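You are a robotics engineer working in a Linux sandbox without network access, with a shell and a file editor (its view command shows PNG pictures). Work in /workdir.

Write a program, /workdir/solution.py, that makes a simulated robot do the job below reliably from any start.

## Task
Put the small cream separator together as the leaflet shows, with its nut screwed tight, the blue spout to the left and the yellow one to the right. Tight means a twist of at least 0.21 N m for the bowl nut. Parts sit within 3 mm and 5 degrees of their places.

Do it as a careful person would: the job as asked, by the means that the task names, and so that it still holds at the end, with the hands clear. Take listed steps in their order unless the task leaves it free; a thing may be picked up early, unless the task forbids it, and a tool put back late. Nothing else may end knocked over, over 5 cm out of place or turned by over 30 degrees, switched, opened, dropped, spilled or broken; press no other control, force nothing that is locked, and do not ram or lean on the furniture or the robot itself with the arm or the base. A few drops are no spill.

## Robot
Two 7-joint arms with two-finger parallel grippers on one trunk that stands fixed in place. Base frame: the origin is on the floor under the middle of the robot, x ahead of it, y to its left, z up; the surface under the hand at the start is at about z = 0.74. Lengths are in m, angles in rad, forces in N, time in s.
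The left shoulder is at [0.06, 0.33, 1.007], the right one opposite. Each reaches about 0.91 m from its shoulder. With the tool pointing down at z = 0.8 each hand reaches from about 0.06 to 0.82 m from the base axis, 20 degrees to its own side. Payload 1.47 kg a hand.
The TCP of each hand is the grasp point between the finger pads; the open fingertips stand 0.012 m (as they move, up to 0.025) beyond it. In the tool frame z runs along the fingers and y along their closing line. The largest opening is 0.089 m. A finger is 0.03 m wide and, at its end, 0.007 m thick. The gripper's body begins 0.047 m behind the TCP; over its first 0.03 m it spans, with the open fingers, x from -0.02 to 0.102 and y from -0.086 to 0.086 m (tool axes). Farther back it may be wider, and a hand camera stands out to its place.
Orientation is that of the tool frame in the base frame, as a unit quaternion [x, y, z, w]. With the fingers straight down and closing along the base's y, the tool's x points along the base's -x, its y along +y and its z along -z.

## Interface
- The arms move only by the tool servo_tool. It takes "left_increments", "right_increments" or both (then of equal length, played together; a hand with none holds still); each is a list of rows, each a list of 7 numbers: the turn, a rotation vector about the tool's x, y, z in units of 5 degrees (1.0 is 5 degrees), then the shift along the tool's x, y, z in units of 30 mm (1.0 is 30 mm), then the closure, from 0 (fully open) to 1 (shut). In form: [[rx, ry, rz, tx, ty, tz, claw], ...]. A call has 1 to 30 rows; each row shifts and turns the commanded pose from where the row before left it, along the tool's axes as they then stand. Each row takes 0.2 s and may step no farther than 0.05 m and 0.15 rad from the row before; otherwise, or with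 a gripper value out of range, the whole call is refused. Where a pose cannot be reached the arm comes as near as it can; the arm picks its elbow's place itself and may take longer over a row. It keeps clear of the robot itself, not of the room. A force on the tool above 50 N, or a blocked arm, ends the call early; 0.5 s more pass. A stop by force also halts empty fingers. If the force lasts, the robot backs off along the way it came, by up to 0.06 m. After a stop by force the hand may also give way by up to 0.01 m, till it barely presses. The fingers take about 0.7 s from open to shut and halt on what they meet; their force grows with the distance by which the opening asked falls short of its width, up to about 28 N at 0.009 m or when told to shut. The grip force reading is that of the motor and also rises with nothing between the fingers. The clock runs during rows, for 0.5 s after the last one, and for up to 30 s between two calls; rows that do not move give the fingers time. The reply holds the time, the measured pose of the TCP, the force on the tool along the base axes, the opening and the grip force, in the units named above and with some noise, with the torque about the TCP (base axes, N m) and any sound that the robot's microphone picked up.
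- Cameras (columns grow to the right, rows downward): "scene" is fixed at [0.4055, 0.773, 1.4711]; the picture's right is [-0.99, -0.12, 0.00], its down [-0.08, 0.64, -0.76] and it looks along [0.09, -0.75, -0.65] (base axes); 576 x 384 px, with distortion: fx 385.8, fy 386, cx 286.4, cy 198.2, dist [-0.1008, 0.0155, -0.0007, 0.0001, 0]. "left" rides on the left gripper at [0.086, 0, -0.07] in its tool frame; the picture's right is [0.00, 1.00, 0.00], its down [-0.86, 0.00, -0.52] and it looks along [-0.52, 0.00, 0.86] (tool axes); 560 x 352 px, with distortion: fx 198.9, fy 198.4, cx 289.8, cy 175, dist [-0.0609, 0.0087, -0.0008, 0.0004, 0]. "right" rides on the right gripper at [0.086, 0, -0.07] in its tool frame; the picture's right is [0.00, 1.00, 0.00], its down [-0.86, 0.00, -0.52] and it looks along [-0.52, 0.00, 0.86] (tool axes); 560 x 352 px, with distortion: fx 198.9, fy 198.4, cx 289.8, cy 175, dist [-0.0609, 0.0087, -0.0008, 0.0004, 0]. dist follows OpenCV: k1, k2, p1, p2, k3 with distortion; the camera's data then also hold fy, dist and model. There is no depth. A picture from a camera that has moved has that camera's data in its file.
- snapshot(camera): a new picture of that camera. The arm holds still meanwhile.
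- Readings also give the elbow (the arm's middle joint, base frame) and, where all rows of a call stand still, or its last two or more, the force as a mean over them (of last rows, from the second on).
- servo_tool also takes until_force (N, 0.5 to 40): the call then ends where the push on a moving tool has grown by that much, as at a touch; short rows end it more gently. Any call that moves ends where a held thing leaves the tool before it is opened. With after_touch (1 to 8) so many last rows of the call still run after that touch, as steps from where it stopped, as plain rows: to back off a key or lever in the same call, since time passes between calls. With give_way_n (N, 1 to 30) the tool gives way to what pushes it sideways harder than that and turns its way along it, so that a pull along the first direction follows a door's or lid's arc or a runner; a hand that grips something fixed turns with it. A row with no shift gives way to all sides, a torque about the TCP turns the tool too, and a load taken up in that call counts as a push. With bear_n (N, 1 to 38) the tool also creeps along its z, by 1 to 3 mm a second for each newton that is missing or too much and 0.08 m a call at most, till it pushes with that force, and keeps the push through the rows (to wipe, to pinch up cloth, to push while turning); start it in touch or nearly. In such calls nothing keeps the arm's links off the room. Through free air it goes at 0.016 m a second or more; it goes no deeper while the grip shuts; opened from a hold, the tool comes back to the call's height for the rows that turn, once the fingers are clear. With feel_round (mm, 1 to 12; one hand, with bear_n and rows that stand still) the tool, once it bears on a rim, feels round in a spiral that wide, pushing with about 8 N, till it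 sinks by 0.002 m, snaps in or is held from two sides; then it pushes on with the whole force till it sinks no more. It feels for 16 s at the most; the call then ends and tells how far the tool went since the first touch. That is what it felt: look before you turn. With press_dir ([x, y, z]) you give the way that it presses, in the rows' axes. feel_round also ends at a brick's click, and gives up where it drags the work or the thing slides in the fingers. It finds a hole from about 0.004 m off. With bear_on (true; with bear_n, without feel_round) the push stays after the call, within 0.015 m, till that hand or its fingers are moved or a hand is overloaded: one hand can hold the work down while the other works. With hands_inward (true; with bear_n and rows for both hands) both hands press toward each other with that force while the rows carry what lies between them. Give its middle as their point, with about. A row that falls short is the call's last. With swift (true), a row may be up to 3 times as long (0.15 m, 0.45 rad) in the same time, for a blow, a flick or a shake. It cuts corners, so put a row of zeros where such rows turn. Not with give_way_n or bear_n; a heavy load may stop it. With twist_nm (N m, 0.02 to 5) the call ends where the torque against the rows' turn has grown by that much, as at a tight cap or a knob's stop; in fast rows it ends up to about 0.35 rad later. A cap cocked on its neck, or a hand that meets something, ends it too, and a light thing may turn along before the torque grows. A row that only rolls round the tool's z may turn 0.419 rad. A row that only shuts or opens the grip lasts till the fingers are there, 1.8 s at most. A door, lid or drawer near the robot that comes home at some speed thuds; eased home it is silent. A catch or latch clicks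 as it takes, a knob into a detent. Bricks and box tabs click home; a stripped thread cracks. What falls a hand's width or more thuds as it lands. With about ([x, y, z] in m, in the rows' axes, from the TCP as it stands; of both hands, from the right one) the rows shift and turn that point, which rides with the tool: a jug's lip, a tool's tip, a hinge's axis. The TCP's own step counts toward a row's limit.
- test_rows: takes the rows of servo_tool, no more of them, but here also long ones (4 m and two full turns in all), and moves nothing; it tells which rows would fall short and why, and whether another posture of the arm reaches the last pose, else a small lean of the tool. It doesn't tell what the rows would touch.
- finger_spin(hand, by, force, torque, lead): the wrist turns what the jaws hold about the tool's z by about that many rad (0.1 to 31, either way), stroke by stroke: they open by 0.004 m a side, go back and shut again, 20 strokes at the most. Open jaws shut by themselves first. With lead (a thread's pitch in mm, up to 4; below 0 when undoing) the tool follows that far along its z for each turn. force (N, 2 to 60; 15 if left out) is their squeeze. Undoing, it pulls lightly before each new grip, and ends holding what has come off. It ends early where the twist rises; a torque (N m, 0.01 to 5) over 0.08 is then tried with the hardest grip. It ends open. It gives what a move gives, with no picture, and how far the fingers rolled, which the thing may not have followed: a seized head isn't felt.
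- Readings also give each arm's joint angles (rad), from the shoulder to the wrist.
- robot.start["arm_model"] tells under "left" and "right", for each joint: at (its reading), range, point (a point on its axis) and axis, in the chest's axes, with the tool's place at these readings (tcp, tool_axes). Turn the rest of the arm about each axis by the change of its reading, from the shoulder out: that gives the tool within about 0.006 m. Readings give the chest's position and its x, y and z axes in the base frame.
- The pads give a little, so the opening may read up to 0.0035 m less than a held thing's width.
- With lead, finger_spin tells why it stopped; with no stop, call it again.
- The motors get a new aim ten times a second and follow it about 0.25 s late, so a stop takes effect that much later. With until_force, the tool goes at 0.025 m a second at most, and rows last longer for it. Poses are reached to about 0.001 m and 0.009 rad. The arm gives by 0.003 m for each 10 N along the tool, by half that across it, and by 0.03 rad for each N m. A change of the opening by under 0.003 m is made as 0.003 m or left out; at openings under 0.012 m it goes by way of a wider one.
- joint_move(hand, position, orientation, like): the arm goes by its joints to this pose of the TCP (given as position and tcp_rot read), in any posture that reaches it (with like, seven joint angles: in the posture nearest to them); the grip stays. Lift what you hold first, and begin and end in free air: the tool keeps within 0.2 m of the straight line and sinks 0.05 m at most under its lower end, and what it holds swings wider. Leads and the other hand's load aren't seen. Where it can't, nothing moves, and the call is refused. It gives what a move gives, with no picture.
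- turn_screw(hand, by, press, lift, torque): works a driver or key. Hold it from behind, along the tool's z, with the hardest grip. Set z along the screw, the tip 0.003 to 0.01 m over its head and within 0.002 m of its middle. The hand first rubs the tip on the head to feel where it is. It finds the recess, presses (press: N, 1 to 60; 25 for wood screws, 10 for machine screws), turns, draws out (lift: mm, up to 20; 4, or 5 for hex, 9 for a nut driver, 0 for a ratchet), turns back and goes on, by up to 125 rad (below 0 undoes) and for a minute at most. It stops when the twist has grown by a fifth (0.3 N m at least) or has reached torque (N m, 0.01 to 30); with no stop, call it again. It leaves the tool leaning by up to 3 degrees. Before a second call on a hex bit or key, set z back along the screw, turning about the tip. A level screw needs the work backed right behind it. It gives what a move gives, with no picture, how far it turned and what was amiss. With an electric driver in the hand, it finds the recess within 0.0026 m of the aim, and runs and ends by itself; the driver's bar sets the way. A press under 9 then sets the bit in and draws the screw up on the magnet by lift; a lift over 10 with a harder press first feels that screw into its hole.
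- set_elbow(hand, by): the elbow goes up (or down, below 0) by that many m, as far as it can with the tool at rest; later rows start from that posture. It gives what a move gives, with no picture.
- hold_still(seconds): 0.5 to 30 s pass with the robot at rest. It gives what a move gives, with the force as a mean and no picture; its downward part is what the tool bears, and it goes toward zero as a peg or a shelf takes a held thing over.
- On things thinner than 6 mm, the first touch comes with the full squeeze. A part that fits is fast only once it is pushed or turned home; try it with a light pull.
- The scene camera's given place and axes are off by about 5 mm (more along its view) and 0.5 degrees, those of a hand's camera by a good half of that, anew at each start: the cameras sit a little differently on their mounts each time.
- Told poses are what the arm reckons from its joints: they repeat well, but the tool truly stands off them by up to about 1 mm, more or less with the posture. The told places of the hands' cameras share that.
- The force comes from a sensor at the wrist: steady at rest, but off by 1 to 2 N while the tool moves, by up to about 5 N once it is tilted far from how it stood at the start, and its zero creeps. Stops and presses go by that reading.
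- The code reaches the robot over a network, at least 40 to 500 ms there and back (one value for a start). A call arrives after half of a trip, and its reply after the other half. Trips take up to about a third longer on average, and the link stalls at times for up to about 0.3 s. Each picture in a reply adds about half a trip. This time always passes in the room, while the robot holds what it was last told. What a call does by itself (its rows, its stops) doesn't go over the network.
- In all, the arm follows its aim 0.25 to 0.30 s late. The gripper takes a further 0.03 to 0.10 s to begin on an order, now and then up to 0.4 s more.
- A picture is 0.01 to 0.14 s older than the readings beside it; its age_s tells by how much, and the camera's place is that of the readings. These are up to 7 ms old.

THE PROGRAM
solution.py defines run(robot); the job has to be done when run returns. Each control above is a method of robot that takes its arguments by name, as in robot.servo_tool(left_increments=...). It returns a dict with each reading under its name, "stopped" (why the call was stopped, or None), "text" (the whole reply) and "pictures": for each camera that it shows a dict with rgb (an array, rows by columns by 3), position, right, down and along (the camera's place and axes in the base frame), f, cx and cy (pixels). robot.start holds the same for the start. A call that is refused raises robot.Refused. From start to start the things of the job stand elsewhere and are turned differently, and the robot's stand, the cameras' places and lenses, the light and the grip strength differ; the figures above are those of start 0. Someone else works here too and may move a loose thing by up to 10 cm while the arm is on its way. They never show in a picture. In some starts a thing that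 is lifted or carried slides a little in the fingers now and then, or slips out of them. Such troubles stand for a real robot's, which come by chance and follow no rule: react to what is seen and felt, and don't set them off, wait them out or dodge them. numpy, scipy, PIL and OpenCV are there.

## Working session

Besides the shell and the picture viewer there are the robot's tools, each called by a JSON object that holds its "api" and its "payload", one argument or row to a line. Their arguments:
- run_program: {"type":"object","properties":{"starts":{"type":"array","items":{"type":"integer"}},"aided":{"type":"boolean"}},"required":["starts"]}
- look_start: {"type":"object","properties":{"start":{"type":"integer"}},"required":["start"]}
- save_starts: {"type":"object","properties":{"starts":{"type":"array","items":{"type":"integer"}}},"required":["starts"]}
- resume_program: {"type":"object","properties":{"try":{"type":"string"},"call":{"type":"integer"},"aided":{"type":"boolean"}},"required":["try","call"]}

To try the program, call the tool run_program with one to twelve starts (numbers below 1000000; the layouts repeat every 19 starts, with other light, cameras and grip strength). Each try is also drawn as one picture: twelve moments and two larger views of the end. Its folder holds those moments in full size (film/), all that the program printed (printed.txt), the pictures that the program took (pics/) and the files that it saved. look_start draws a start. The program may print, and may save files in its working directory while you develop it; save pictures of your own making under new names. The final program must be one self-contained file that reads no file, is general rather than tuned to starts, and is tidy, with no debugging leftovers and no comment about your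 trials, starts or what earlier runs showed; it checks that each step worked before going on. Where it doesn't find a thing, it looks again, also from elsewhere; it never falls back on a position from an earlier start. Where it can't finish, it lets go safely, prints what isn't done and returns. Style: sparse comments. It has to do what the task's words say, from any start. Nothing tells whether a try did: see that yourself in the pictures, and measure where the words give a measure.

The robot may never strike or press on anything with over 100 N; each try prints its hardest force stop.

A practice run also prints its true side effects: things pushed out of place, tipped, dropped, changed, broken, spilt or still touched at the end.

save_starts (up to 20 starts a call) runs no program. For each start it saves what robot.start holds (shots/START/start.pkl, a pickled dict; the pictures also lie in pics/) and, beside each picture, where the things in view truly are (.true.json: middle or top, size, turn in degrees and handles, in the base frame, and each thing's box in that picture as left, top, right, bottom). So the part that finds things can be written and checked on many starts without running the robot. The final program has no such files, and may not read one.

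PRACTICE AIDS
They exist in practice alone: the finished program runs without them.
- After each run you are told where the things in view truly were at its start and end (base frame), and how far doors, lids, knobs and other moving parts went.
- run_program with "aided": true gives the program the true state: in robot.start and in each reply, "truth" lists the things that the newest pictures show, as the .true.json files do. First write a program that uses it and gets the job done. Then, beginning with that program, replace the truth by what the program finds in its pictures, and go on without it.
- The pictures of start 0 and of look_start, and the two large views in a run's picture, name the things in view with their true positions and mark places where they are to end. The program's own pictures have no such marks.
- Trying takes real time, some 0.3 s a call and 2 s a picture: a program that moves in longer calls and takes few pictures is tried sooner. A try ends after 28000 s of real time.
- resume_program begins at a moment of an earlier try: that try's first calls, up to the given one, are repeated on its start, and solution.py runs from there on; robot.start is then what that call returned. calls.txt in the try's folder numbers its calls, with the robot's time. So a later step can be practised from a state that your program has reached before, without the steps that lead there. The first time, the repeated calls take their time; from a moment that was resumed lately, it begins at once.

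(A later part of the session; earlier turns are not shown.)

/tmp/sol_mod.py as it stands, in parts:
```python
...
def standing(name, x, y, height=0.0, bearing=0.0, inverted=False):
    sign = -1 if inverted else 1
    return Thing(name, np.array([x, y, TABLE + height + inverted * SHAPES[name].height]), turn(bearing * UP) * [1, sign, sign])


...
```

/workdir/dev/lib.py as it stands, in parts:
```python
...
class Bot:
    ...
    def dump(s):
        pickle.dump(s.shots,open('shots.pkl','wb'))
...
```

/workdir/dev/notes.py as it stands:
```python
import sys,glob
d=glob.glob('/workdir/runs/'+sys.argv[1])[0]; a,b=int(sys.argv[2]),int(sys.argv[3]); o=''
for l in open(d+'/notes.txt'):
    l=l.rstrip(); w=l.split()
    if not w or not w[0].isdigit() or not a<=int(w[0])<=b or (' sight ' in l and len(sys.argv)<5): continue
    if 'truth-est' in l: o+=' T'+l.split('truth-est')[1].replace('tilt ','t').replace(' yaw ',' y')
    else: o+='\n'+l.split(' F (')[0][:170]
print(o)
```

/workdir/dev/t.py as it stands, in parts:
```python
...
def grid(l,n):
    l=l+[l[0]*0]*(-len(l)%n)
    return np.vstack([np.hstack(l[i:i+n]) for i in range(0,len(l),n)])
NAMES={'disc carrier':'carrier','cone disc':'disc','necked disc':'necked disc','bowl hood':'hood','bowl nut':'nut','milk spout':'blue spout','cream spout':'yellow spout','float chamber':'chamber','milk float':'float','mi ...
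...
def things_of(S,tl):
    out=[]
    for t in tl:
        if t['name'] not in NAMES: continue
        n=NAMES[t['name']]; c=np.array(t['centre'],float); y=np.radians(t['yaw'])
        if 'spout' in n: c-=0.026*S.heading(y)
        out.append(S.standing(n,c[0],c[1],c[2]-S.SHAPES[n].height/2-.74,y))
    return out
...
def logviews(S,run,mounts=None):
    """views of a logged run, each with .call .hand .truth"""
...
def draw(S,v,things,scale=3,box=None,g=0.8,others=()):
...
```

{"api": "run_program", "payload": {
  "starts": [74,75,76,77,78,79,80,81,82,83,84,85]
}}

```text
start 74: the program ran to its end; ended at 819 s after 402 calls; force stops 0; side effects: none; picture: runs/033_start74/film.png
truly, at the start (base frame, m): disc carrier middle [0.461, 0.129, 0.763], turned 156.0 degrees; cone disc middle [0.643, 0.329, 0.776], turned -95.0 degrees; cone disc middle [0.636, 0.245, 0.776], turned -95.0 degrees; cone disc middle [0.629, 0.16, 0.776], turned -95.0 degrees; cone disc middle [0.728, 0.323, 0.776], turned -95.0 degrees; cone disc middle [0.721, 0.238, 0.776], turned -95.0 degrees; necked disc middle [0.714, 0.153, 0.783], turned -95.0 degrees; bowl hood middle [0.447, 0.294, 0.771], turned 55.0 degrees; milk spout middle [0.711, -0.186, 0.754], turned -130.0 degrees; cream spout middle [0.481, -0.197, 0.754], turned 169.0 degrees; float chamber middle [0.456, -0.336, 0.763], turned 3.0 degrees; milk float middle [0.406, -0.051, 0.753], turned -6.0 degrees; milk tank middle [0.72, -0.397, 0.772], turned 165.0 degrees; bowl nut middle [0.484, 0.378, 0.746], turned 36.0 degrees
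truly, at the end (base frame, m): bowl hood middle [0.58, 0.0, 0.863], turned 55.0 degrees; milk spout middle [0.58, 0.026, 0.87], turned 90.0 degrees; cream spout middle [0.581, -0.026, 0.892], turned -90.0 degrees; float chamber middle [0.581, 0.0, 0.923], turned 13.0 degrees; milk float middle [0.581, 0.001, 0.931], turned -5.0 degrees; milk tank middle [0.581, 0.0, 0.968], turned -176.0 degrees; bowl nut middle [0.58, 0.0, 0.9], turned 0.0 degrees
truly, parts that move: small separator crank turns from 0 (shut) to 360 (open) degrees: 0 at the start, 0 to 0 on the way, 0 at the end
The nut is tight: it held 0.37 N m.
troubles []

start 75: the program ran to its end; ended at 1484 s after 566 calls; force stops 0; side effects: none; picture: runs/033_start75/film.png
truly, at the start (base frame, m): disc carrier middle [0.473, 0.157, 0.763], turned 178.0 degrees; cone disc middle [0.615, 0.344, 0.776], turned -101.0 degrees; cone disc middle [0.599, 0.261, 0.776], turned -101.0 degrees; cone disc middle [0.583, 0.177, 0.776], turned -101.0 degrees; cone disc middle [0.698, 0.328, 0.776], turned -101.0 degrees; cone disc middle [0.682, 0.245, 0.776], turned -101.0 degrees; necked disc middle [0.666, 0.161, 0.783], turned -101.0 degrees; bowl hood middle [0.461, 0.298, 0.771], turned -64.0 degrees; milk spout middle [0.571, -0.196, 0.754], turned -75.0 degrees; cream spout middle [0.411, -0.196, 0.754], turned 2.0 degrees; float chamber middle [0.422, -0.345, 0.763], turned 4.0 degrees; milk float middle [0.427, -0.022, 0.753], turned 68.0 degrees; milk tank middle [0.732, -0.321, 0.772], turned 7.0 degrees; bowl nut middle [0.41, 0.216, 0.746], turned -3.0 degrees; small separator crank middle [0.615, 0.0, 0.771], turned to 0.0 degrees (shut 0.0, open 360.0)
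truly, at the end (base frame, m): disc carrier middle [0.531, 0.0, 0.855], turned -143.0 degrees; cone disc middle [0.531, 0.0, 0.86], turned -87.0 degrees; necked disc middle [0.53, 0.0, 0.871], turned -101.0 degrees; bowl hood middle [0.425, 0.097, 0.77], turned -152.0 degrees; milk spout middle [0.571, -0.196, 0.754], turned -75.0 degrees; cream spout middle [0.411, -0.196, 0.754], turned 2.0 degrees; float chamber middle [0.422, -0.345, 0.763], turned 4.0 degrees; milk float middle [0.427, -0.022, 0.753], turned 68.0 degrees; milk tank middle [0.732, -0.321, 0.772], turned 7.0 degrees; bowl nut middle [0.408, 0.215, 0.746], turned -4.0 degrees
truly, parts that move: small separator crank turns from 0 (shut) to 360 (open) degrees: 0 at the start, 0 to 0 on the way, 0 at the end
Looking again because the carrier slipped out of the fingers.
Looking again because the hood slipped out of the fingers.
Looking again because the hood is nowhere to be seen.
Looking again because the hood is nowhere to be seen.
Looking again because the hood is nowhere to be seen.
Looking again because the hood is nowhere to be seen.
Stopped because the hood is nowhere to be seen. Not done: hood, nut, blue spout, yellow spout, chamber, float, tank.
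troubles ['51 the carrier slipped out of the fingers', '235 the hood slipped out of the fingers', '300 the hood is nowhere to be seen', '366 the hood is nowhere to be seen', '432 the hood is nowhere to be seen', '498 the hood is nowhere to be seen', '564 the hood is nowhere to be seen']

start 76: the program ran to its end; ended at 841 s after 402 calls; force stops 0; side effects: none; picture: runs/033_start76/film.png
truly, at the start (base frame, m): disc carrier middle [0.384, -0.011, 0.763], turned -21.0 degrees; cone disc middle [0.522, 0.377, 0.776], turned -97.0 degrees; cone disc middle [0.512, 0.292, 0.776], turned -97.0 degrees; cone disc middle [0.502, 0.208, 0.776], turned -97.0 degrees; cone disc middle [0.606, 0.367, 0.776], turned -97.0 degrees; cone disc middle [0.596, 0.282, 0.776], turned -97.0 degrees; necked disc middle [0.587, 0.198, 0.783], turned -97.0 degrees; bowl hood middle [0.36, 0.295, 0.771], turned -88.0 degrees; milk spout middle [0.709, -0.063, 0.754], turned -108.0 degrees; cream spout middle [0.476, -0.178, 0.754], turned -82.0 degrees; float chamber middle [0.425, -0.406, 0.763], turned -71.0 degrees; milk float middle [0.387, 0.105, 0.753], turned -28.0 degrees; milk tank middle [0.652, -0.307, 0.772], turned -116.0 degrees; bowl nut middle [0.434, 0.273, 0.746], turned 84.0 degrees; drying board middle [0.554, 0.287, 0.764], turned -97.0 degrees; small separator crank middle [0.615, 0.05, 0.771], turned to 0.0 degrees (shut 0.0, open 360.0)
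truly, at the end (base frame, m): milk spout middle [0.53, 0.077, 0.87], turned 90.0 degrees; cream spout middle [0.53, 0.024, 0.892], turned -90.0 degrees; float chamber middle [0.531, 0.05, 0.923], turned -41.0 degrees; milk float middle [0.529, 0.049, 0.931], turned -21.0 degrees; milk tank middle [0.531, 0.051, 0.968], turned -116.0 degrees
truly, parts that move: small separator crank turns from 0 (shut) to 360 (open) degrees: 0 at the start, 0 to 0 on the way, 0 at the end
The nut is tight: it held 0.35 N m.
troubles []

start 77: the program ran to its end; ended at 953 s after 407 calls; force stops 0; side effects: none; picture: runs/033_start77/film.png
truly, at the start (base frame, m): disc carrier middle [0.371, 0.095, 0.763], turned 4.0 degrees; cone disc middle [0.406, 0.373, 0.776], turned -79.0 degrees; cone disc middle [0.421, 0.29, 0.776], turned -79.0 degrees; cone disc middle [0.437, 0.206, 0.776], turned -79.0 degrees; cone disc middle [0.489, 0.389, 0.776], turned -79.0 degrees; cone disc middle [0.505, 0.305, 0.776], turned -79.0 degrees; necked disc middle [0.521, 0.222, 0.783], turned -79.0 degrees; bowl hood middle [0.645, 0.117, 0.771], turned 180.0 degrees; milk spout middle [0.612, -0.118, 0.754], turned 154.0 degrees; cream spout middle [0.38, -0.172, 0.754], turned 116.0 degrees; float chamber middle [0.402, -0.477, 0.763], turned 114.0 degrees; milk float middle [0.317, 0.222, 0.753], turned -145.0 degrees; milk tank middle [0.567, -0.294, 0.772], turned 8.0 degrees; bowl nut middle [0.295, 0.071, 0.746], turned 148.0 degrees; small separator crank middle [0.565, 0.0, 0.771], turned to 0.0 degrees (shut 0.0, open 360.0); drying board middle [0.463, 0.298, 0.764], turned -79.0 degrees
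truly, at the end (base frame, m): milk spout middle [0.48, 0.026, 0.87], turned 90.0 degrees; cream spout middle [0.479, -0.026, 0.892], turned -90.0 degrees; float chamber middle [0.48, 0.0, 0.923], turned 154.0 degrees; milk float middle [0.48, 0.0, 0.931], turned -144.0 degrees; milk tank middle [0.48, 0.0, 0.968], turned 17.0 degrees; drying board middle [0.463, 0.298, 0.764], turned -79.0 degrees
truly, parts that move: small separator crank turns from 0 (shut) to 360 (open) degrees: 0 at the start, 0 to 0 on the way, 0 at the end
The nut is tight: it held 0.30 N m.
troubles []

start 78: the program ran to its end; ended at 1019 s after 454 calls; force stops 0; side effects: none; picture: runs/033_start78/film.png
truly, at the start (base frame, m): disc carrier middle [0.822, 0.414, 0.763], turned 52.0 degrees; cone disc middle [0.612, 0.47, 0.776], turned -85.0 degrees; cone disc middle [0.62, 0.385, 0.776], turned -85.0 degrees; cone disc middle [0.628, 0.301, 0.776], turned -85.0 degrees; cone disc middle [0.697, 0.478, 0.776], turned -85.0 degrees; cone disc middle [0.704, 0.393, 0.776], turned -85.0 degrees; necked disc middle [0.712, 0.309, 0.783], turned -85.0 degrees; bowl hood middle [0.458, 0.479, 0.771], turned 24.0 degrees; milk spout middle [0.762, -0.032, 0.754], turned 138.0 degrees; cream spout middle [0.54, 0.003, 0.754], turned -53.0 degrees; float chamber middle [0.498, -0.209, 0.763], turned -79.0 degrees; milk float middle [0.481, 0.214, 0.753], turned -76.0 degrees; milk tank middle [0.693, -0.279, 0.772], turned -148.0 degrees; bowl nut middle [0.53, 0.289, 0.746], turned -49.0 degrees; small separator crank middle [0.715, 0.15, 0.771], turned to 0.0 degrees (shut 0.0, open 360.0)
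truly, at the end (base frame, m): milk spout middle [0.631, 0.177, 0.87], turned 90.0 degrees; cream spout middle [0.63, 0.125, 0.892], turned -91.0 degrees; float chamber middle [0.63, 0.151, 0.923], turned -60.0 degrees; milk float middle [0.63, 0.15, 0.931], turned -84.0 degrees; milk tank middle [0.63, 0.152, 0.968], turned -136.0 degrees
truly, parts that move: small separator crank turns from 0 (shut) to 360 (open) degrees: 0 at the start, 0 to 0 on the way, 0 at the end
Looking again because the carrier slipped out of the fingers.
Looking again because the hood slipped out of the fingers.
The nut is tight: it held 0.40 N m.
troubles ['53 the carrier slipped out of the fingers', '246 the hood slipped out of the fingers']

start 79: the program ran to its end; ended at 868 s after 415 calls; force stops 0; side effects: none; picture: runs/033_start79/film.png
truly, at the start (base frame, m): disc carrier middle [0.487, 0.06, 0.763], turned -105.0 degrees; cone disc middle [0.673, 0.369, 0.776], turned -87.0 degrees; cone disc middle [0.677, 0.284, 0.776], turned -87.0 degrees; cone disc middle [0.681, 0.199, 0.776], turned -87.0 degrees; cone disc middle [0.757, 0.373, 0.776], turned -87.0 degrees; cone disc middle [0.762, 0.288, 0.776], turned -87.0 degrees; necked disc middle [0.766, 0.204, 0.783], turned -87.0 degrees; bowl hood middle [0.506, 0.366, 0.771], turned 109.0 degrees; milk spout middle [0.77, -0.052, 0.754], turned 24.0 degrees; cream spout middle [0.563, -0.15, 0.754], turned -149.0 degrees; float chamber middle [0.564, -0.357, 0.763], turned -43.0 degrees; milk float middle [0.58, 0.115, 0.753], turned -14.0 degrees; milk tank middle [0.745, -0.341, 0.772], turned -146.0 degrees; bowl nut middle [0.567, 0.251, 0.746], turned 97.0 degrees
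truly, at the end (base frame, m): milk spout middle [0.631, 0.027, 0.87], turned 90.0 degrees; cream spout middle [0.631, -0.024, 0.892], turned -90.0 degrees; float chamber middle [0.63, 0.002, 0.923], turned -13.0 degrees; milk float middle [0.629, 0.0, 0.931], turned 16.0 degrees; milk tank middle [0.63, 0.001, 0.968], turned -145.0 degrees
truly, parts that move: small separator crank turns from 0 (shut) to 360 (open) degrees: 0 at the start, 0 to 0 on the way, 0 at the end
The nut is tight: it held 0.34 N m.
troubles []

start 80: the program ran to its end; ended at 936 s after 399 calls; force stops 0; side effects: none; picture: runs/033_start80/film.png
truly, at the start (base frame, m): disc carrier middle [0.706, 0.096, 0.763], turned -13.0 degrees; cone disc middle [0.548, 0.351, 0.776], turned -75.0 degrees; cone disc middle [0.57, 0.269, 0.776], turned -75.0 degrees; cone disc middle [0.591, 0.187, 0.776], turned -75.0 degrees; cone disc middle [0.63, 0.373, 0.776], turned -75.0 degrees; cone disc middle [0.652, 0.291, 0.776], turned -75.0 degrees; necked disc middle [0.673, 0.208, 0.783], turned -75.0 degrees; bowl hood middle [0.438, 0.256, 0.771], turned -159.0 degrees; milk spout middle [0.657, -0.163, 0.754], turned 32.0 degrees; cream spout middle [0.494, -0.153, 0.754], turned 88.0 degrees; float chamber middle [0.375, -0.273, 0.763], turned -93.0 degrees; milk float middle [0.384, 0.02, 0.753], turned 166.0 degrees; milk tank middle [0.53, -0.34, 0.772], turned -9.0 degrees; bowl nut middle [0.353, 0.086, 0.746], turned 3.0 degrees; drying board middle [0.611, 0.28, 0.764], turned -75.0 degrees
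truly, at the end (base frame, m): bowl hood middle [0.53, 0.0, 0.863], turned -168.0 degrees; milk spout middle [0.53, 0.026, 0.87], turned 90.0 degrees; cream spout middle [0.531, -0.026, 0.892], turned -90.0 degrees; float chamber middle [0.531, 0.0, 0.923], turned -83.0 degrees; milk float middle [0.531, -0.001, 0.931], turned 167.0 degrees; milk tank middle [0.531, 0.0, 0.968], turned 11.0 degrees; bowl nut middle [0.53, 0.0, 0.9], turned -13.0 degrees
truly, parts that move: small separator crank turns from 0 (shut) to 360 (open) degrees: 0 at the start, 0 to 0 on the way, 0 at the end
The nut is tight: it held 0.37 N m.
troubles []

start 81: the program ran to its end; ended at 889 s after 437 calls; force stops 0; side effects: none; picture: runs/033_start81/film.png
truly, at the start (base frame, m): disc carrier middle [0.441, 0.278, 0.763], turned 132.0 degrees; cone disc middle [0.538, 0.346, 0.776], turned -88.0 degrees; cone disc middle [0.54, 0.261, 0.776], turned -88.0 degrees; cone disc middle [0.543, 0.176, 0.776], turned -88.0 degrees; cone disc middle [0.623, 0.349, 0.776], turned -88.0 degrees; cone disc middle [0.625, 0.264, 0.776], turned -88.0 degrees; necked disc middle [0.628, 0.179, 0.783], turned -88.0 degrees; bowl hood middle [0.732, 0.264, 0.771], turned -50.0 degrees; milk spout middle [0.651, -0.146, 0.754], turned -109.0 degrees; cream spout middle [0.457, -0.04, 0.754], turned 116.0 degrees; float chamber middle [0.438, -0.275, 0.763], turned 113.0 degrees; milk float middle [0.709, 0.122, 0.753], turned 30.0 degrees; milk tank middle [0.651, -0.33, 0.772], turned -77.0 degrees; bowl nut middle [0.603, 0.447, 0.746], turned 79.0 degrees
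truly, at the end (base frame, m): milk spout middle [0.581, 0.075, 0.87], turned 89.0 degrees; cream spout middle [0.581, 0.024, 0.892], turned -90.0 degrees; float chamber middle [0.581, 0.051, 0.923], turned 122.0 degrees; milk float middle [0.58, 0.051, 0.931], turned 17.0 degrees; milk tank middle [0.581, 0.051, 0.968], turned -87.0 degrees
truly, parts that move: small separator crank turns from 0 (shut) to 360 (open) degrees: 0 at the start, 0 to 0 on the way, 0 at the end
The nut is tight: it held 0.36 N m.
Looking again because the float slipped out of the fingers.
troubles ['365 the float slipped out of the fingers']

start 82: the program ran to its end; ended at 885 s after 423 calls; force stops 0; side effects: none; picture: runs/033_start82/film.png
truly, at the start (base frame, m): disc carrier middle [0.529, 0.32, 0.763], turned -171.0 degrees; cone disc middle [0.642, 0.478, 0.776], turned -98.0 degrees; cone disc middle [0.629, 0.394, 0.776], turned -98.0 degrees; cone disc middle [0.617, 0.31, 0.776], turned -98.0 degrees; cone disc middle [0.726, 0.466, 0.776], turned -98.0 degrees; cone disc middle [0.713, 0.382, 0.776], turned -98.0 degrees; necked disc middle [0.701, 0.297, 0.783], turned -98.0 degrees; bowl hood middle [0.459, 0.454, 0.771], turned -155.0 degrees; milk spout middle [0.719, -0.113, 0.754], turned -58.0 degrees; cream spout middle [0.532, -0.042, 0.754], turned -155.0 degrees; float chamber middle [0.481, -0.198, 0.763], turned 92.0 degrees; milk float middle [0.725, 0.031, 0.753], turned 11.0 degrees; milk tank middle [0.71, -0.3, 0.772], turned -167.0 degrees; bowl nut middle [0.49, 0.211, 0.746], turned -37.0 degrees
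truly, at the end (base frame, m): milk spout middle [0.629, 0.127, 0.87], turned 90.0 degrees; cream spout middle [0.63, 0.074, 0.892], turned -90.0 degrees; float chamber middle [0.63, 0.1, 0.923], turned 102.0 degrees; milk float middle [0.631, 0.1, 0.931], turned 3.0 degrees; milk tank middle [0.63, 0.1, 0.968], turned -157.0 degrees
truly, parts that move: small separator crank turns from 0 (shut) to 360 (open) degrees: 0 at the start, 0 to 0 on the way, 0 at the end
The nut is tight: it held 0.31 N m.
troubles []

start 83: the program ran to its end; ended at 951 s after 415 calls; force stops 0; side effects: none; picture: runs/033_start83/film.png
truly, at the start (base frame, m): disc carrier middle [0.333, 0.206, 0.763], turned -173.0 degrees; cone disc middle [0.47, 0.312, 0.776], turned -87.0 degrees; cone disc middle [0.474, 0.227, 0.776], turned -87.0 degrees; cone disc middle [0.477, 0.142, 0.776], turned -87.0 degrees; cone disc middle [0.555, 0.316, 0.776], turned -87.0 degrees; cone disc middle [0.558, 0.231, 0.776], turned -87.0 degrees; necked disc middle [0.562, 0.146, 0.783], turned -87.0 degrees; bowl hood middle [0.302, 0.033, 0.771], turned 51.0 degrees; milk spout middle [0.567, -0.096, 0.754], turned -120.0 degrees; cream spout middle [0.327, -0.159, 0.754], turned 80.0 degrees; float chamber middle [0.396, -0.362, 0.763], turned 14.0 degrees; milk float middle [0.331, 0.352, 0.753], turned -142.0 degrees; milk tank middle [0.652, -0.301, 0.772], turned 171.0 degrees; bowl nut middle [0.392, 0.122, 0.746], turned -32.0 degrees; small separator crank middle [0.515, 0.0, 0.771], turned to 0.0 degrees (shut 0.0, open 360.0); drying board middle [0.516, 0.229, 0.764], turned -87.0 degrees
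truly, at the end (base frame, m): milk spout middle [0.431, 0.026, 0.87], turned 91.0 degrees; cream spout middle [0.431, -0.025, 0.892], turned -90.0 degrees; float chamber middle [0.431, 0.001, 0.923], turned 44.0 degrees; milk float middle [0.432, 0.001, 0.931], turned -172.0 degrees; milk tank middle [0.431, 0.001, 0.968], turned 170.0 degrees
truly, parts that move: small separator crank turns from 0 (shut) to 360 (open) degrees: 0 at the start, 0 to 0 on the way, 0 at the end
The nut is tight: it held 0.32 N m.
troubles []

start 84: the program ran to its end; ended at 924 s after 406 calls; force stops 0; side effects: none; picture: runs/033_start84/film.png
truly, at the start (base frame, m): disc carrier middle [0.671, 0.123, 0.763], turned 152.0 degrees; cone disc middle [0.61, 0.391, 0.776], turned -90.0 degrees; cone disc middle [0.61, 0.306, 0.776], turned -90.0 degrees; cone disc middle [0.609, 0.221, 0.776], turned -90.0 degrees; cone disc middle [0.695, 0.391, 0.776], turned -90.0 degrees; cone disc middle [0.695, 0.306, 0.776], turned -90.0 degrees; necked disc middle [0.694, 0.221, 0.783], turned -90.0 degrees; bowl hood middle [0.386, 0.364, 0.771], turned -138.0 degrees; milk spout middle [0.648, -0.091, 0.754], turned 172.0 degrees; cream spout middle [0.412, -0.121, 0.754], turned -109.0 degrees; float chamber middle [0.447, -0.384, 0.763], turned 41.0 degrees; milk float middle [0.413, 0.062, 0.753], turned 62.0 degrees; milk tank middle [0.709, -0.328, 0.772], turned -163.0 degrees; bowl nut middle [0.392, 0.177, 0.746], turned -149.0 degrees; small separator crank middle [0.615, 0.05, 0.771], turned to 0.0 degrees (shut 0.0, open 360.0); drying board middle [0.652, 0.306, 0.764], turned -90.0 degrees
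truly, at the end (base frame, m): bowl hood middle [0.53, 0.05, 0.863], turned -157.0 degrees; milk spout middle [0.53, 0.076, 0.87], turned 90.0 degrees; cream spout middle [0.529, 0.024, 0.892], turned -90.0 degrees; float chamber middle [0.53, 0.05, 0.923], turned 71.0 degrees; milk float middle [0.53, 0.05, 0.931], turned 43.0 degrees; milk tank middle [0.531, 0.05, 0.968], turned -124.0 degrees; bowl nut middle [0.53, 0.05, 0.9], turned -165.0 degrees
truly, parts that move: small separator crank turns from 0 (shut) to 360 (open) degrees: 0 at the start, 0 to 0 on the way, 0 at the end
The nut is tight: it held 0.33 N m.
troubles []

start 85: the program ran to its end; ended at 808 s after 395 calls; force stops 0; side effects: none; picture: runs/033_start85/film.png
truly, at the start (base frame, m): disc carrier middle [0.404, 0.183, 0.763], turned -18.0 degrees; cone disc middle [0.583, 0.339, 0.776], turned -114.0 degrees; cone disc middle [0.548, 0.261, 0.776], turned -114.0 degrees; cone disc middle [0.513, 0.184, 0.776], turned -114.0 degrees; cone disc middle [0.66, 0.304, 0.776], turned -114.0 degrees; cone disc middle [0.625, 0.226, 0.776], turned -114.0 degrees; necked disc middle [0.59, 0.149, 0.783], turned -114.0 degrees; bowl hood middle [0.405, 0.291, 0.771], turned -119.0 degrees; milk spout middle [0.707, -0.138, 0.754], turned 129.0 degrees; cream spout middle [0.495, -0.209, 0.754], turned 36.0 degrees; float chamber middle [0.483, -0.43, 0.763], turned -39.0 degrees; milk float middle [0.465, 0.057, 0.753], turned -26.0 degrees; milk tank middle [0.72, -0.377, 0.772], turned -155.0 degrees; bowl nut middle [0.445, 0.449, 0.746], turned 97.0 degrees; drying board middle [0.587, 0.244, 0.764], turned -114.0 degrees
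truly, at the end (base frame, m): bowl hood middle [0.581, 0.0, 0.863], turned -119.0 degrees; milk spout middle [0.58, 0.026, 0.87], turned 90.0 degrees; cream spout middle [0.58, -0.026, 0.892], turned -90.0 degrees; float chamber middle [0.58, 0.001, 0.923], turned -19.0 degrees; milk float middle [0.58, 0.002, 0.931], turned -28.0 degrees; milk tank middle [0.58, 0.001, 0.968], turned -134.0 degrees; bowl nut middle [0.58, 0.0, 0.9], turned 51.0 degrees
truly, parts that move: small separator crank turns from 0 (shut) to 360 (open) degrees: 0 at the start, 0 to 0 on the way, 0 at the end
The nut is tight: it held 0.37 N m.
troubles []
```

```bash
cd /workdir; python dev/notes.py 033_start75 225 300; ls runs/033_start75/pics | head -80 | tr '\n' ' '; cat dev/t.py; cat dev/proptest.py
```

```text
227 after necked disc [-0.0 -0.2 -0.8] lean 0.125 turn 0 0.484
227 PLAN hood left cost 0.046 tilt 0.000 yaw 0.000 aside 0.000 [0.5 -0.0 0.8] clock 452.1
231 confirm hood ([0.4610 0.2982 0.7400] [-0.7 0.0 0.0] 0.000 0.641)
233 down [0.3 0.2 -0.2]
234 closed 0.037 0.036 d [0.3 0.3 -0.1]
235 STOPPED stopped in row 8 (left hand): the held thing left the tool; the commanded pose is now the measured one
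235 TROUBLE the hood slipped out of the fingers (stopped in row 8 (left hand): the held thing left the tool; the commanded pose is now the measured one None)
250 propped hood 0 0.294 ([418.1 115.0 753.8] 48.3)
256 after hood [0.2 0.5 5.6] lean 0.788 turn 0 0.114
256 after hood [1.8 -0.3 6.0] lean 1.6 turn 0 0.112
270 propped hood 0 0.208 ([421.4 107.7 751.1] 39.7)
278 after hood [3.6 2.8 -0.4] lean 3.6 turn 0 0.113
278 after hood [3.7 2.9 -0.2] lean 3.8 turn 0 0.113
292 propped hood 0 0.228 ([449.0 82.9 753.2] 53.3)
300 after hood [3.7 2.8 -0.1] lean 3.9 turn 0 0.110
300 after hood [3.7 2.8 -0.1] lean 4.0 turn 0 0.110
300 STOCK 6 of 7 ()
300 TROUBLE the hood is nowhere to be seen (None None)
000_left.json 000_left.png 000_right.json 000_right.png 000_scene.json 000_scene.png 009_left.json 009_left.png 013_left.json 013_left.png 017_left.json 017_left.png 021_left.json 021_left.png 024_left.json 024_left.png 028_left.json 028_left.png 034_right.json 034_right.png 038_right.json 038_right.png 042_right.json 042_right.png 046_right.json 046_right.png 049_right.json 049_right.png 053_right.json 053_right.png 059_right.json 059_right.png 070_right.json 070_right.png 073_right.json 073_right.png 079_left.json 079_left.png 082_left.json 082_left.png 091_right.json 091_right.png 100_right.json 100_right.png 107_right.json 107_right.png 110_right.json 110_right.png 116_left.json 116_left.png 125_left.json 125_left.png 134_left.json 134_left.png 137_left.json 137_left.png 142_left.json 142_left.png 151_left.json 151_left.png 160_left.json 160_left.png 164_left.json 164_left.png 168_left.json 168_left.png 177_left.json 177_left.png 185_left.json 185_left.png 188_left.json 188_left.png 192_left.json 192_left.png 201_left.json 201_left.png 209_left.json 209_left.png 213_left.json 213_left.png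 import sys,glob,pickle,json,time,os
sys.path.insert(0,'/workdir/dev')
import numpy as np, cv2
np.set_printoptions(precision=4,suppress=True,linewidth=200)
def loadsrc(*names):
    src=''.join(open(f'/workdir/src/{n}.py').read() for n in names)
    open('/tmp/sol_mod.py','w').write(src); sys.path.insert(0,'/tmp'); import sol_mod; return sol_mod
def hcat(l):
    h=max(i.shape[0] for i in l); return np.hstack([np.pad(i,((0,h-i.shape[0]),(0,4),(0,0))) for i in l])
def grid(l,n):
    l=l+[l[0]*0]*(-len(l)%n)
    return np.vstack([np.hstack(l[i:i+n]) for i in range(0,len(l),n)])
NAMES={'disc carrier':'carrier','cone disc':'disc','necked disc':'necked disc','bowl hood':'hood','bowl nut':'nut','milk spout':'blue spout','cream spout':'yellow spout','float chamber':'chamber','milk float':'float','milk tank':'tank'}
def truthlist(i):
    seen={}
    for c in ['scene','left','right']:
        for t in json.load(open(f'/workdir/shots/{i}/pics/000_{c}.true.json'))['things']:
            seen[(t['name'],tuple(t['centre']))]=t
    return list(seen.values())
def things_of(S,tl):
    out=[]
    for t in tl:
        if t['name'] not in NAMES: continue
        n=NAMES[t['name']]; c=np.array(t['centre'],float); y=np.radians(t['yaw'])
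        if 'spout' in n: c-=0.026*S.heading(y)
        out.append(S.standing(n,c[0],c[1],c[2]-S.SHAPES[n].height/2-.74,y))
    return out
def shots(S,path,mount=None,gain=None):
    out=[]
    for t,h,r in pickle.load(open(path,'rb')):
        d=t[1]
        v=S.View(r['pictures'][h],np.array(d[h+'_position']),S.Rotation.from_quat(d[h+'_tcp_rot']).as_matrix(),d[h+'_grip_width'],np.zeros(6) if mount is None else mount[h])
        v.tag=t[0]; v.hand=h; v.read=d; v.truth=r.get('truth'); out.append(v)
    return out
def rundir(i): return glob.glob(f'/workdir/runs/01[234]_start{i}')[0]
def bgr(v,g=1): return (255*np.clip(v.image[...,::-1]/255,0,1)**g).astype(np.uint8)
M0={h:np.load(f'/workdir/dev/mount_{h}.npy') for h in('left','right')}

def sep_truth(i):
    p=json.load(open('/workdir/dev/sep.json')); return np.array(p[i])
def startviews(S,i,mount=None):
    st=pickle.load(open(f'/workdir/shots/{i}/start.pkl','rb')); out=[]
    for h in('left','right'):
        v=S.View(st['pictures'][h],np.array(st[h+'_position']),S.Rotation.from_quat(st[h+'_tcp_rot']).as_matrix(),st[h+'_grip_width'],np.zeros(6)); v.hand=h; out.append(v)
    return out

def logviews(S,run,mounts=None):
    """views of a logged run, each with .call .hand .truth"""
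    d=glob.glob('/workdir/runs/'+run)[0]; st,L=pickle.load(open(d+'/log.pkl','rb')); out=[]
    if mounts is None:
        mounts={}
        for l in open(d+'/notes.txt'):
            if ' calibrated ' in l:
                mounts[l.split()[2]]=np.array(l.split('[')[2].split(']')[0].split(),float)*1e-3
    last=st
    for i,(n,k,r) in enumerate(L,1):
        if n=='snapshot':
            h=k['camera']
            v=S.View(r['pictures'][h],np.array(last[h+'_position']),S.Rotation.from_quat(last[h+'_tcp_rot']).as_matrix(),last[h+'_grip_width'],mounts.get(h,np.zeros(6)))
            v.call=i; v.hand=h; v.truth=r.get('truth'); out.append(v)
        else: last=r
    return out
def draw(S,v,things,scale=3,box=None,g=0.8,others=()):
    im=cv2.resize(bgr(v,g),None,fx=scale,fy=scale,interpolation=cv2.INTER_CUBIC)
    for t in things:
        pts,_=v.contour(t,[o for o in [*things,*others] if o is not t])
        for p in v.project(t.points(pts)): cv2.circle(im,tuple(np.round((p+.5)*scale-.5).astype(int)),1,(255,0,255),-1)
    if box is not None:
        c=v.project(box[0][None])[0]; w,h=box[1:]; x=int(np.clip(c[0]-w/2,0,560-w)); y=int(np.clip(c[1]-h/2,0,352-h))
        im=im[y*scale:(y+h)*scale,x*scale:(x+w)*scale]
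    return np.ascontiguousarray(im)
def kept(S,run):
    d=glob.glob('/workdir/runs/'+run)[0]
    return [(c,tag,h,S.Thing(*t),g) for c,tag,h,t,g in pickle.load(open(d+'/kept.pkl','rb'))]
def recal(S,V,sep):
    M={}
    for h in('left','right'):
        vs=[v for v in V if v.hand==h][:6]; m=np.zeros(6)
        for v in vs: v.set_mount(m)
        s=S.calibrate(S.standing('separator',*sep[:2]),vs,m); M[h]=m; M[h+'S']=s.foot
        for v in V:
            if v.hand==h: v.set_mount(m)
    return M
from t import *
src=''.join(l for n in 'ab' for l in open(f'/workdir/src/{n}.py') if not l.rstrip().endswith('# DEV'))
open('/tmp/sol_mod.py','w').write(src); sys.path.insert(0,'/tmp'); import sol_mod as S
CASES=[('029_start7',75,'carrier'),('029_start8',56,'carrier'),('031_start11',225,'necked disc'),('031_start11',305,'hood'),('031_start12',225,'necked disc'),
('031_start13',250,'necked disc'),('031_start13',282,'necked disc'),('031_start14',310,'hood'),('031_start14',709,'chamber'),('031_start16',58,'carrier'),('031_start16',233,'necked disc'),('031_start16',290,'hood'),
('031_start17',55,'carrier'),('031_start17',247,'necked disc'),('031_start17',327,'hood'),
('031_start12',281,'hood'),('031_start14',231,'necked disc'),('031_start14',463,'nut'),('029_start8',533,'tank'),('029_start10',495,'tank')]
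def load(run,lo,name,n=4):
    f=f'/tmp/pc_{run}_{lo}.pkl'
    if not os.path.exists(f):
        V=[v for v in logviews(S,run) if v.call>lo and v.axes[2,2]>-2 and abs(v.tool[1][2,2]+np.cos(0.49))<0.02][:12]
        pickle.dump(V,open(f,'wb'))
    V=pickle.load(open(f,'rb'))[:n]; tr={}
    for v in V:
        for t in v.truth or []:
            tr[(t['name'],) if t['name']!='cone disc' else (t['name'],round(t['centre'][0],2),round(t['centre'][1],2))]=t
    c=[l for l in open(glob.glob('/workdir/runs/'+run)[0]+'/notes.txt') if ' calibrated ' in l][0].split('[')[1].split()[:2]
    me=[t for t in tr.values() if NAMES.get(t['name'])==name]
    others=[S.standing('separator',*map(float,c))]+things_of(S,[t for t in tr.values() if NAMES.get(t['name'])!=name and not t.get('tilt',0)>5])
    return V,me,others
if __name__=='__main__':
  n=int(sys.argv[1])
  for k,(run,lo,name) in enumerate(CASES):
    if len(sys.argv)>2 and str(k) not in sys.argv[2:]: continue
    V,me,others=load(run,lo,name,n)
    t0=time.time(); th,r=S.propped(name,V,others); dt=time.time()-t0
    flat=S.candidates(name,V,others)
    mid=th and th.points(np.array([0,0,th.shape.height/2]))
    print(k,name,'tilt',me and me[0]['tilt'],'| got %.2f'%r,'err',me and th and np.round((mid-me[0]['centre'])*1e3),th and round(np.degrees(th.lean)),'| flat %.2f'%(flat[0][0] if flat else 0),'%.0fs'%dt,flush=True)
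```

View /workdir/runs/033_start75/film.png

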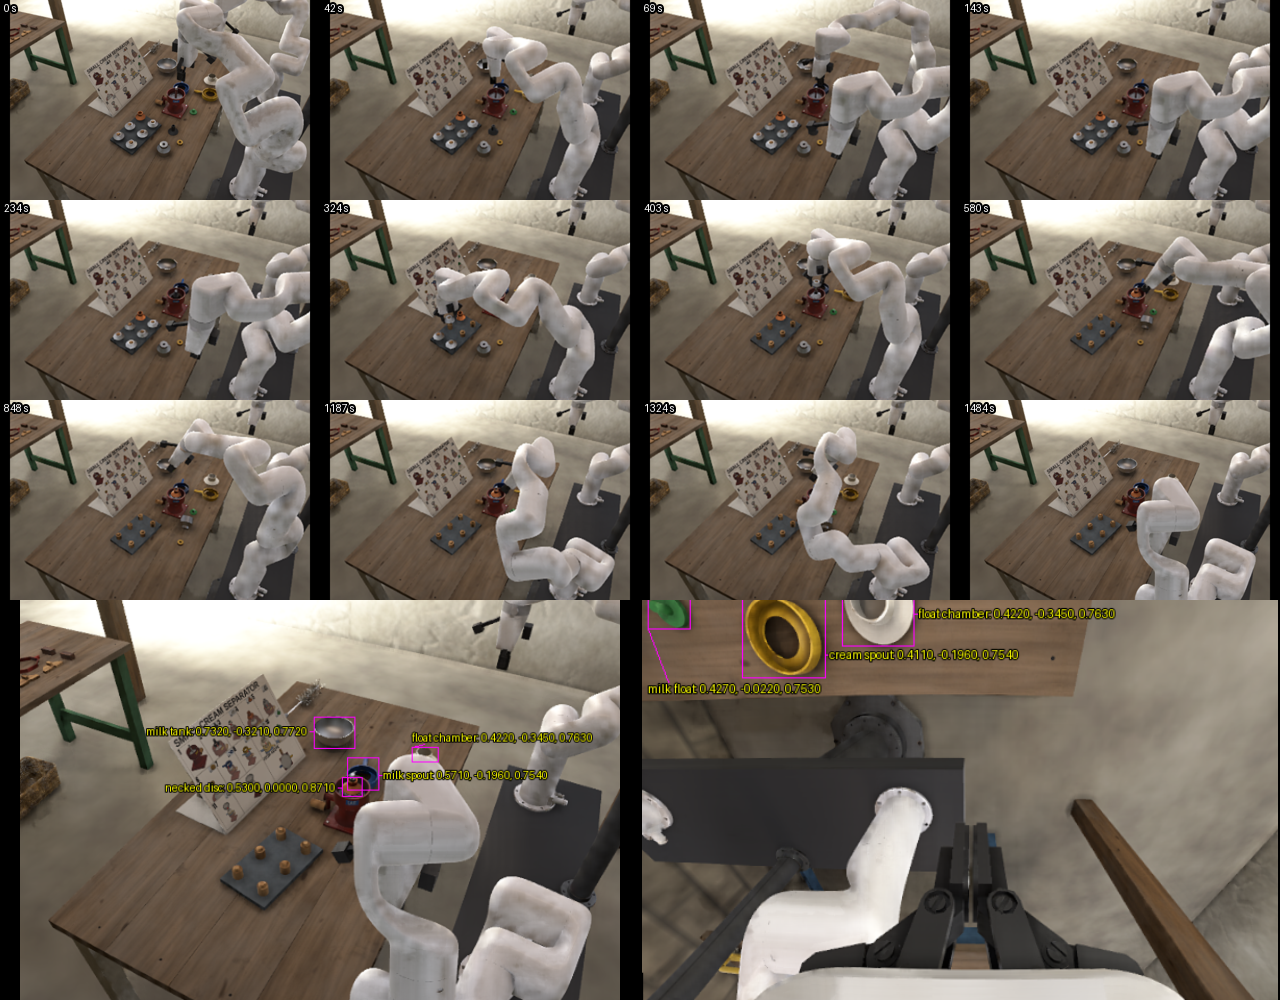

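```bash
cd /workdir; cat > dev/lie.py <<'EOF'
from t import *
src=''.join(l for n in 'ab' for l in open(f'/workdir/src/{n}.py') if not l.rstrip().endswith('# DEV'))
open('/tmp/sol_mod.py','w').write(src); sys.path.insert(0,'/tmp'); import sol_mod as S
CASES=[('033_start75',235,'hood',[0.425,0.097,0.77]),('032_start11',451,'blue spout',[0.487,-0.27,0.778]),('032_start17',55,'carrier',[0.478,-0.097,0.757]),
('032_start14',221,'necked disc',[0.63,0.4,0.759]),('031_start14',231,'necked disc',[0.621,0.418,0.758]),('031_start14',463,'nut',[0.42,-0.111,0.755])]
def load(run,lo,name,n=4,k=0):
    f=f'/tmp/lie_{run}_{lo}.pkl'
    if not os.path.exists(f):
        V=[v for v in logviews(S,run) if v.call>lo and abs(v.tool[1][2,2]+np.cos(0.49))<0.02][:12]
        pickle.dump(V,open(f,'wb'))
    V=pickle.load(open(f,'rb'))
    c=[l for l in open(glob.glob('/workdir/runs/'+run)[0]+'/notes.txt') if ' calibrated ' in l][0].split('[')[1].split()[:2]
    others=[S.standing('separator',*map(float,c))]
    tr={}
    for v in V:
        for t in v.truth or []:
            tr[(t['name'],) if t['name']!='cone disc' else (t['name'],round(t['centre'][0],2),round(t['centre'][1],2))]=t
    if tr: others+=things_of(S,[t for t in tr.values() if NAMES.get(t['name'])!=name and not t.get('tilt',0)>5])
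    elif run=='033_start75':
        others+=things_of(S,[dict(name=a,centre=b,yaw=c) for a,b,c in [('milk spout',[0.571,-0.196,0.754],-75),('cream spout',[0.411,-0.196,0.754],2),('float chamber',[0.422,-0.345,0.763],4),('milk float',[0.427,-0.022,0.753],0),('milk tank',[0.732,-0.321,0.772],0),('bowl nut',[0.408,0.215,0.746],0),('necked disc',[0.53,0,0.871],0)]])
    return V[k:k+n],others
if __name__=='__main__':
    rows=[]
    for run,lo,name,c in CASES:
        V,o=load(run,lo,name); c=np.array(c)
        rows+=[draw(S,v,[],scale=3,box=(c,100,70)) for v in V]
    cv2.imwrite('/workdir/v/lie.png',grid(rows,4))
EOF
timeout 500 python dev/lie.py
```

```text
(no output)
```

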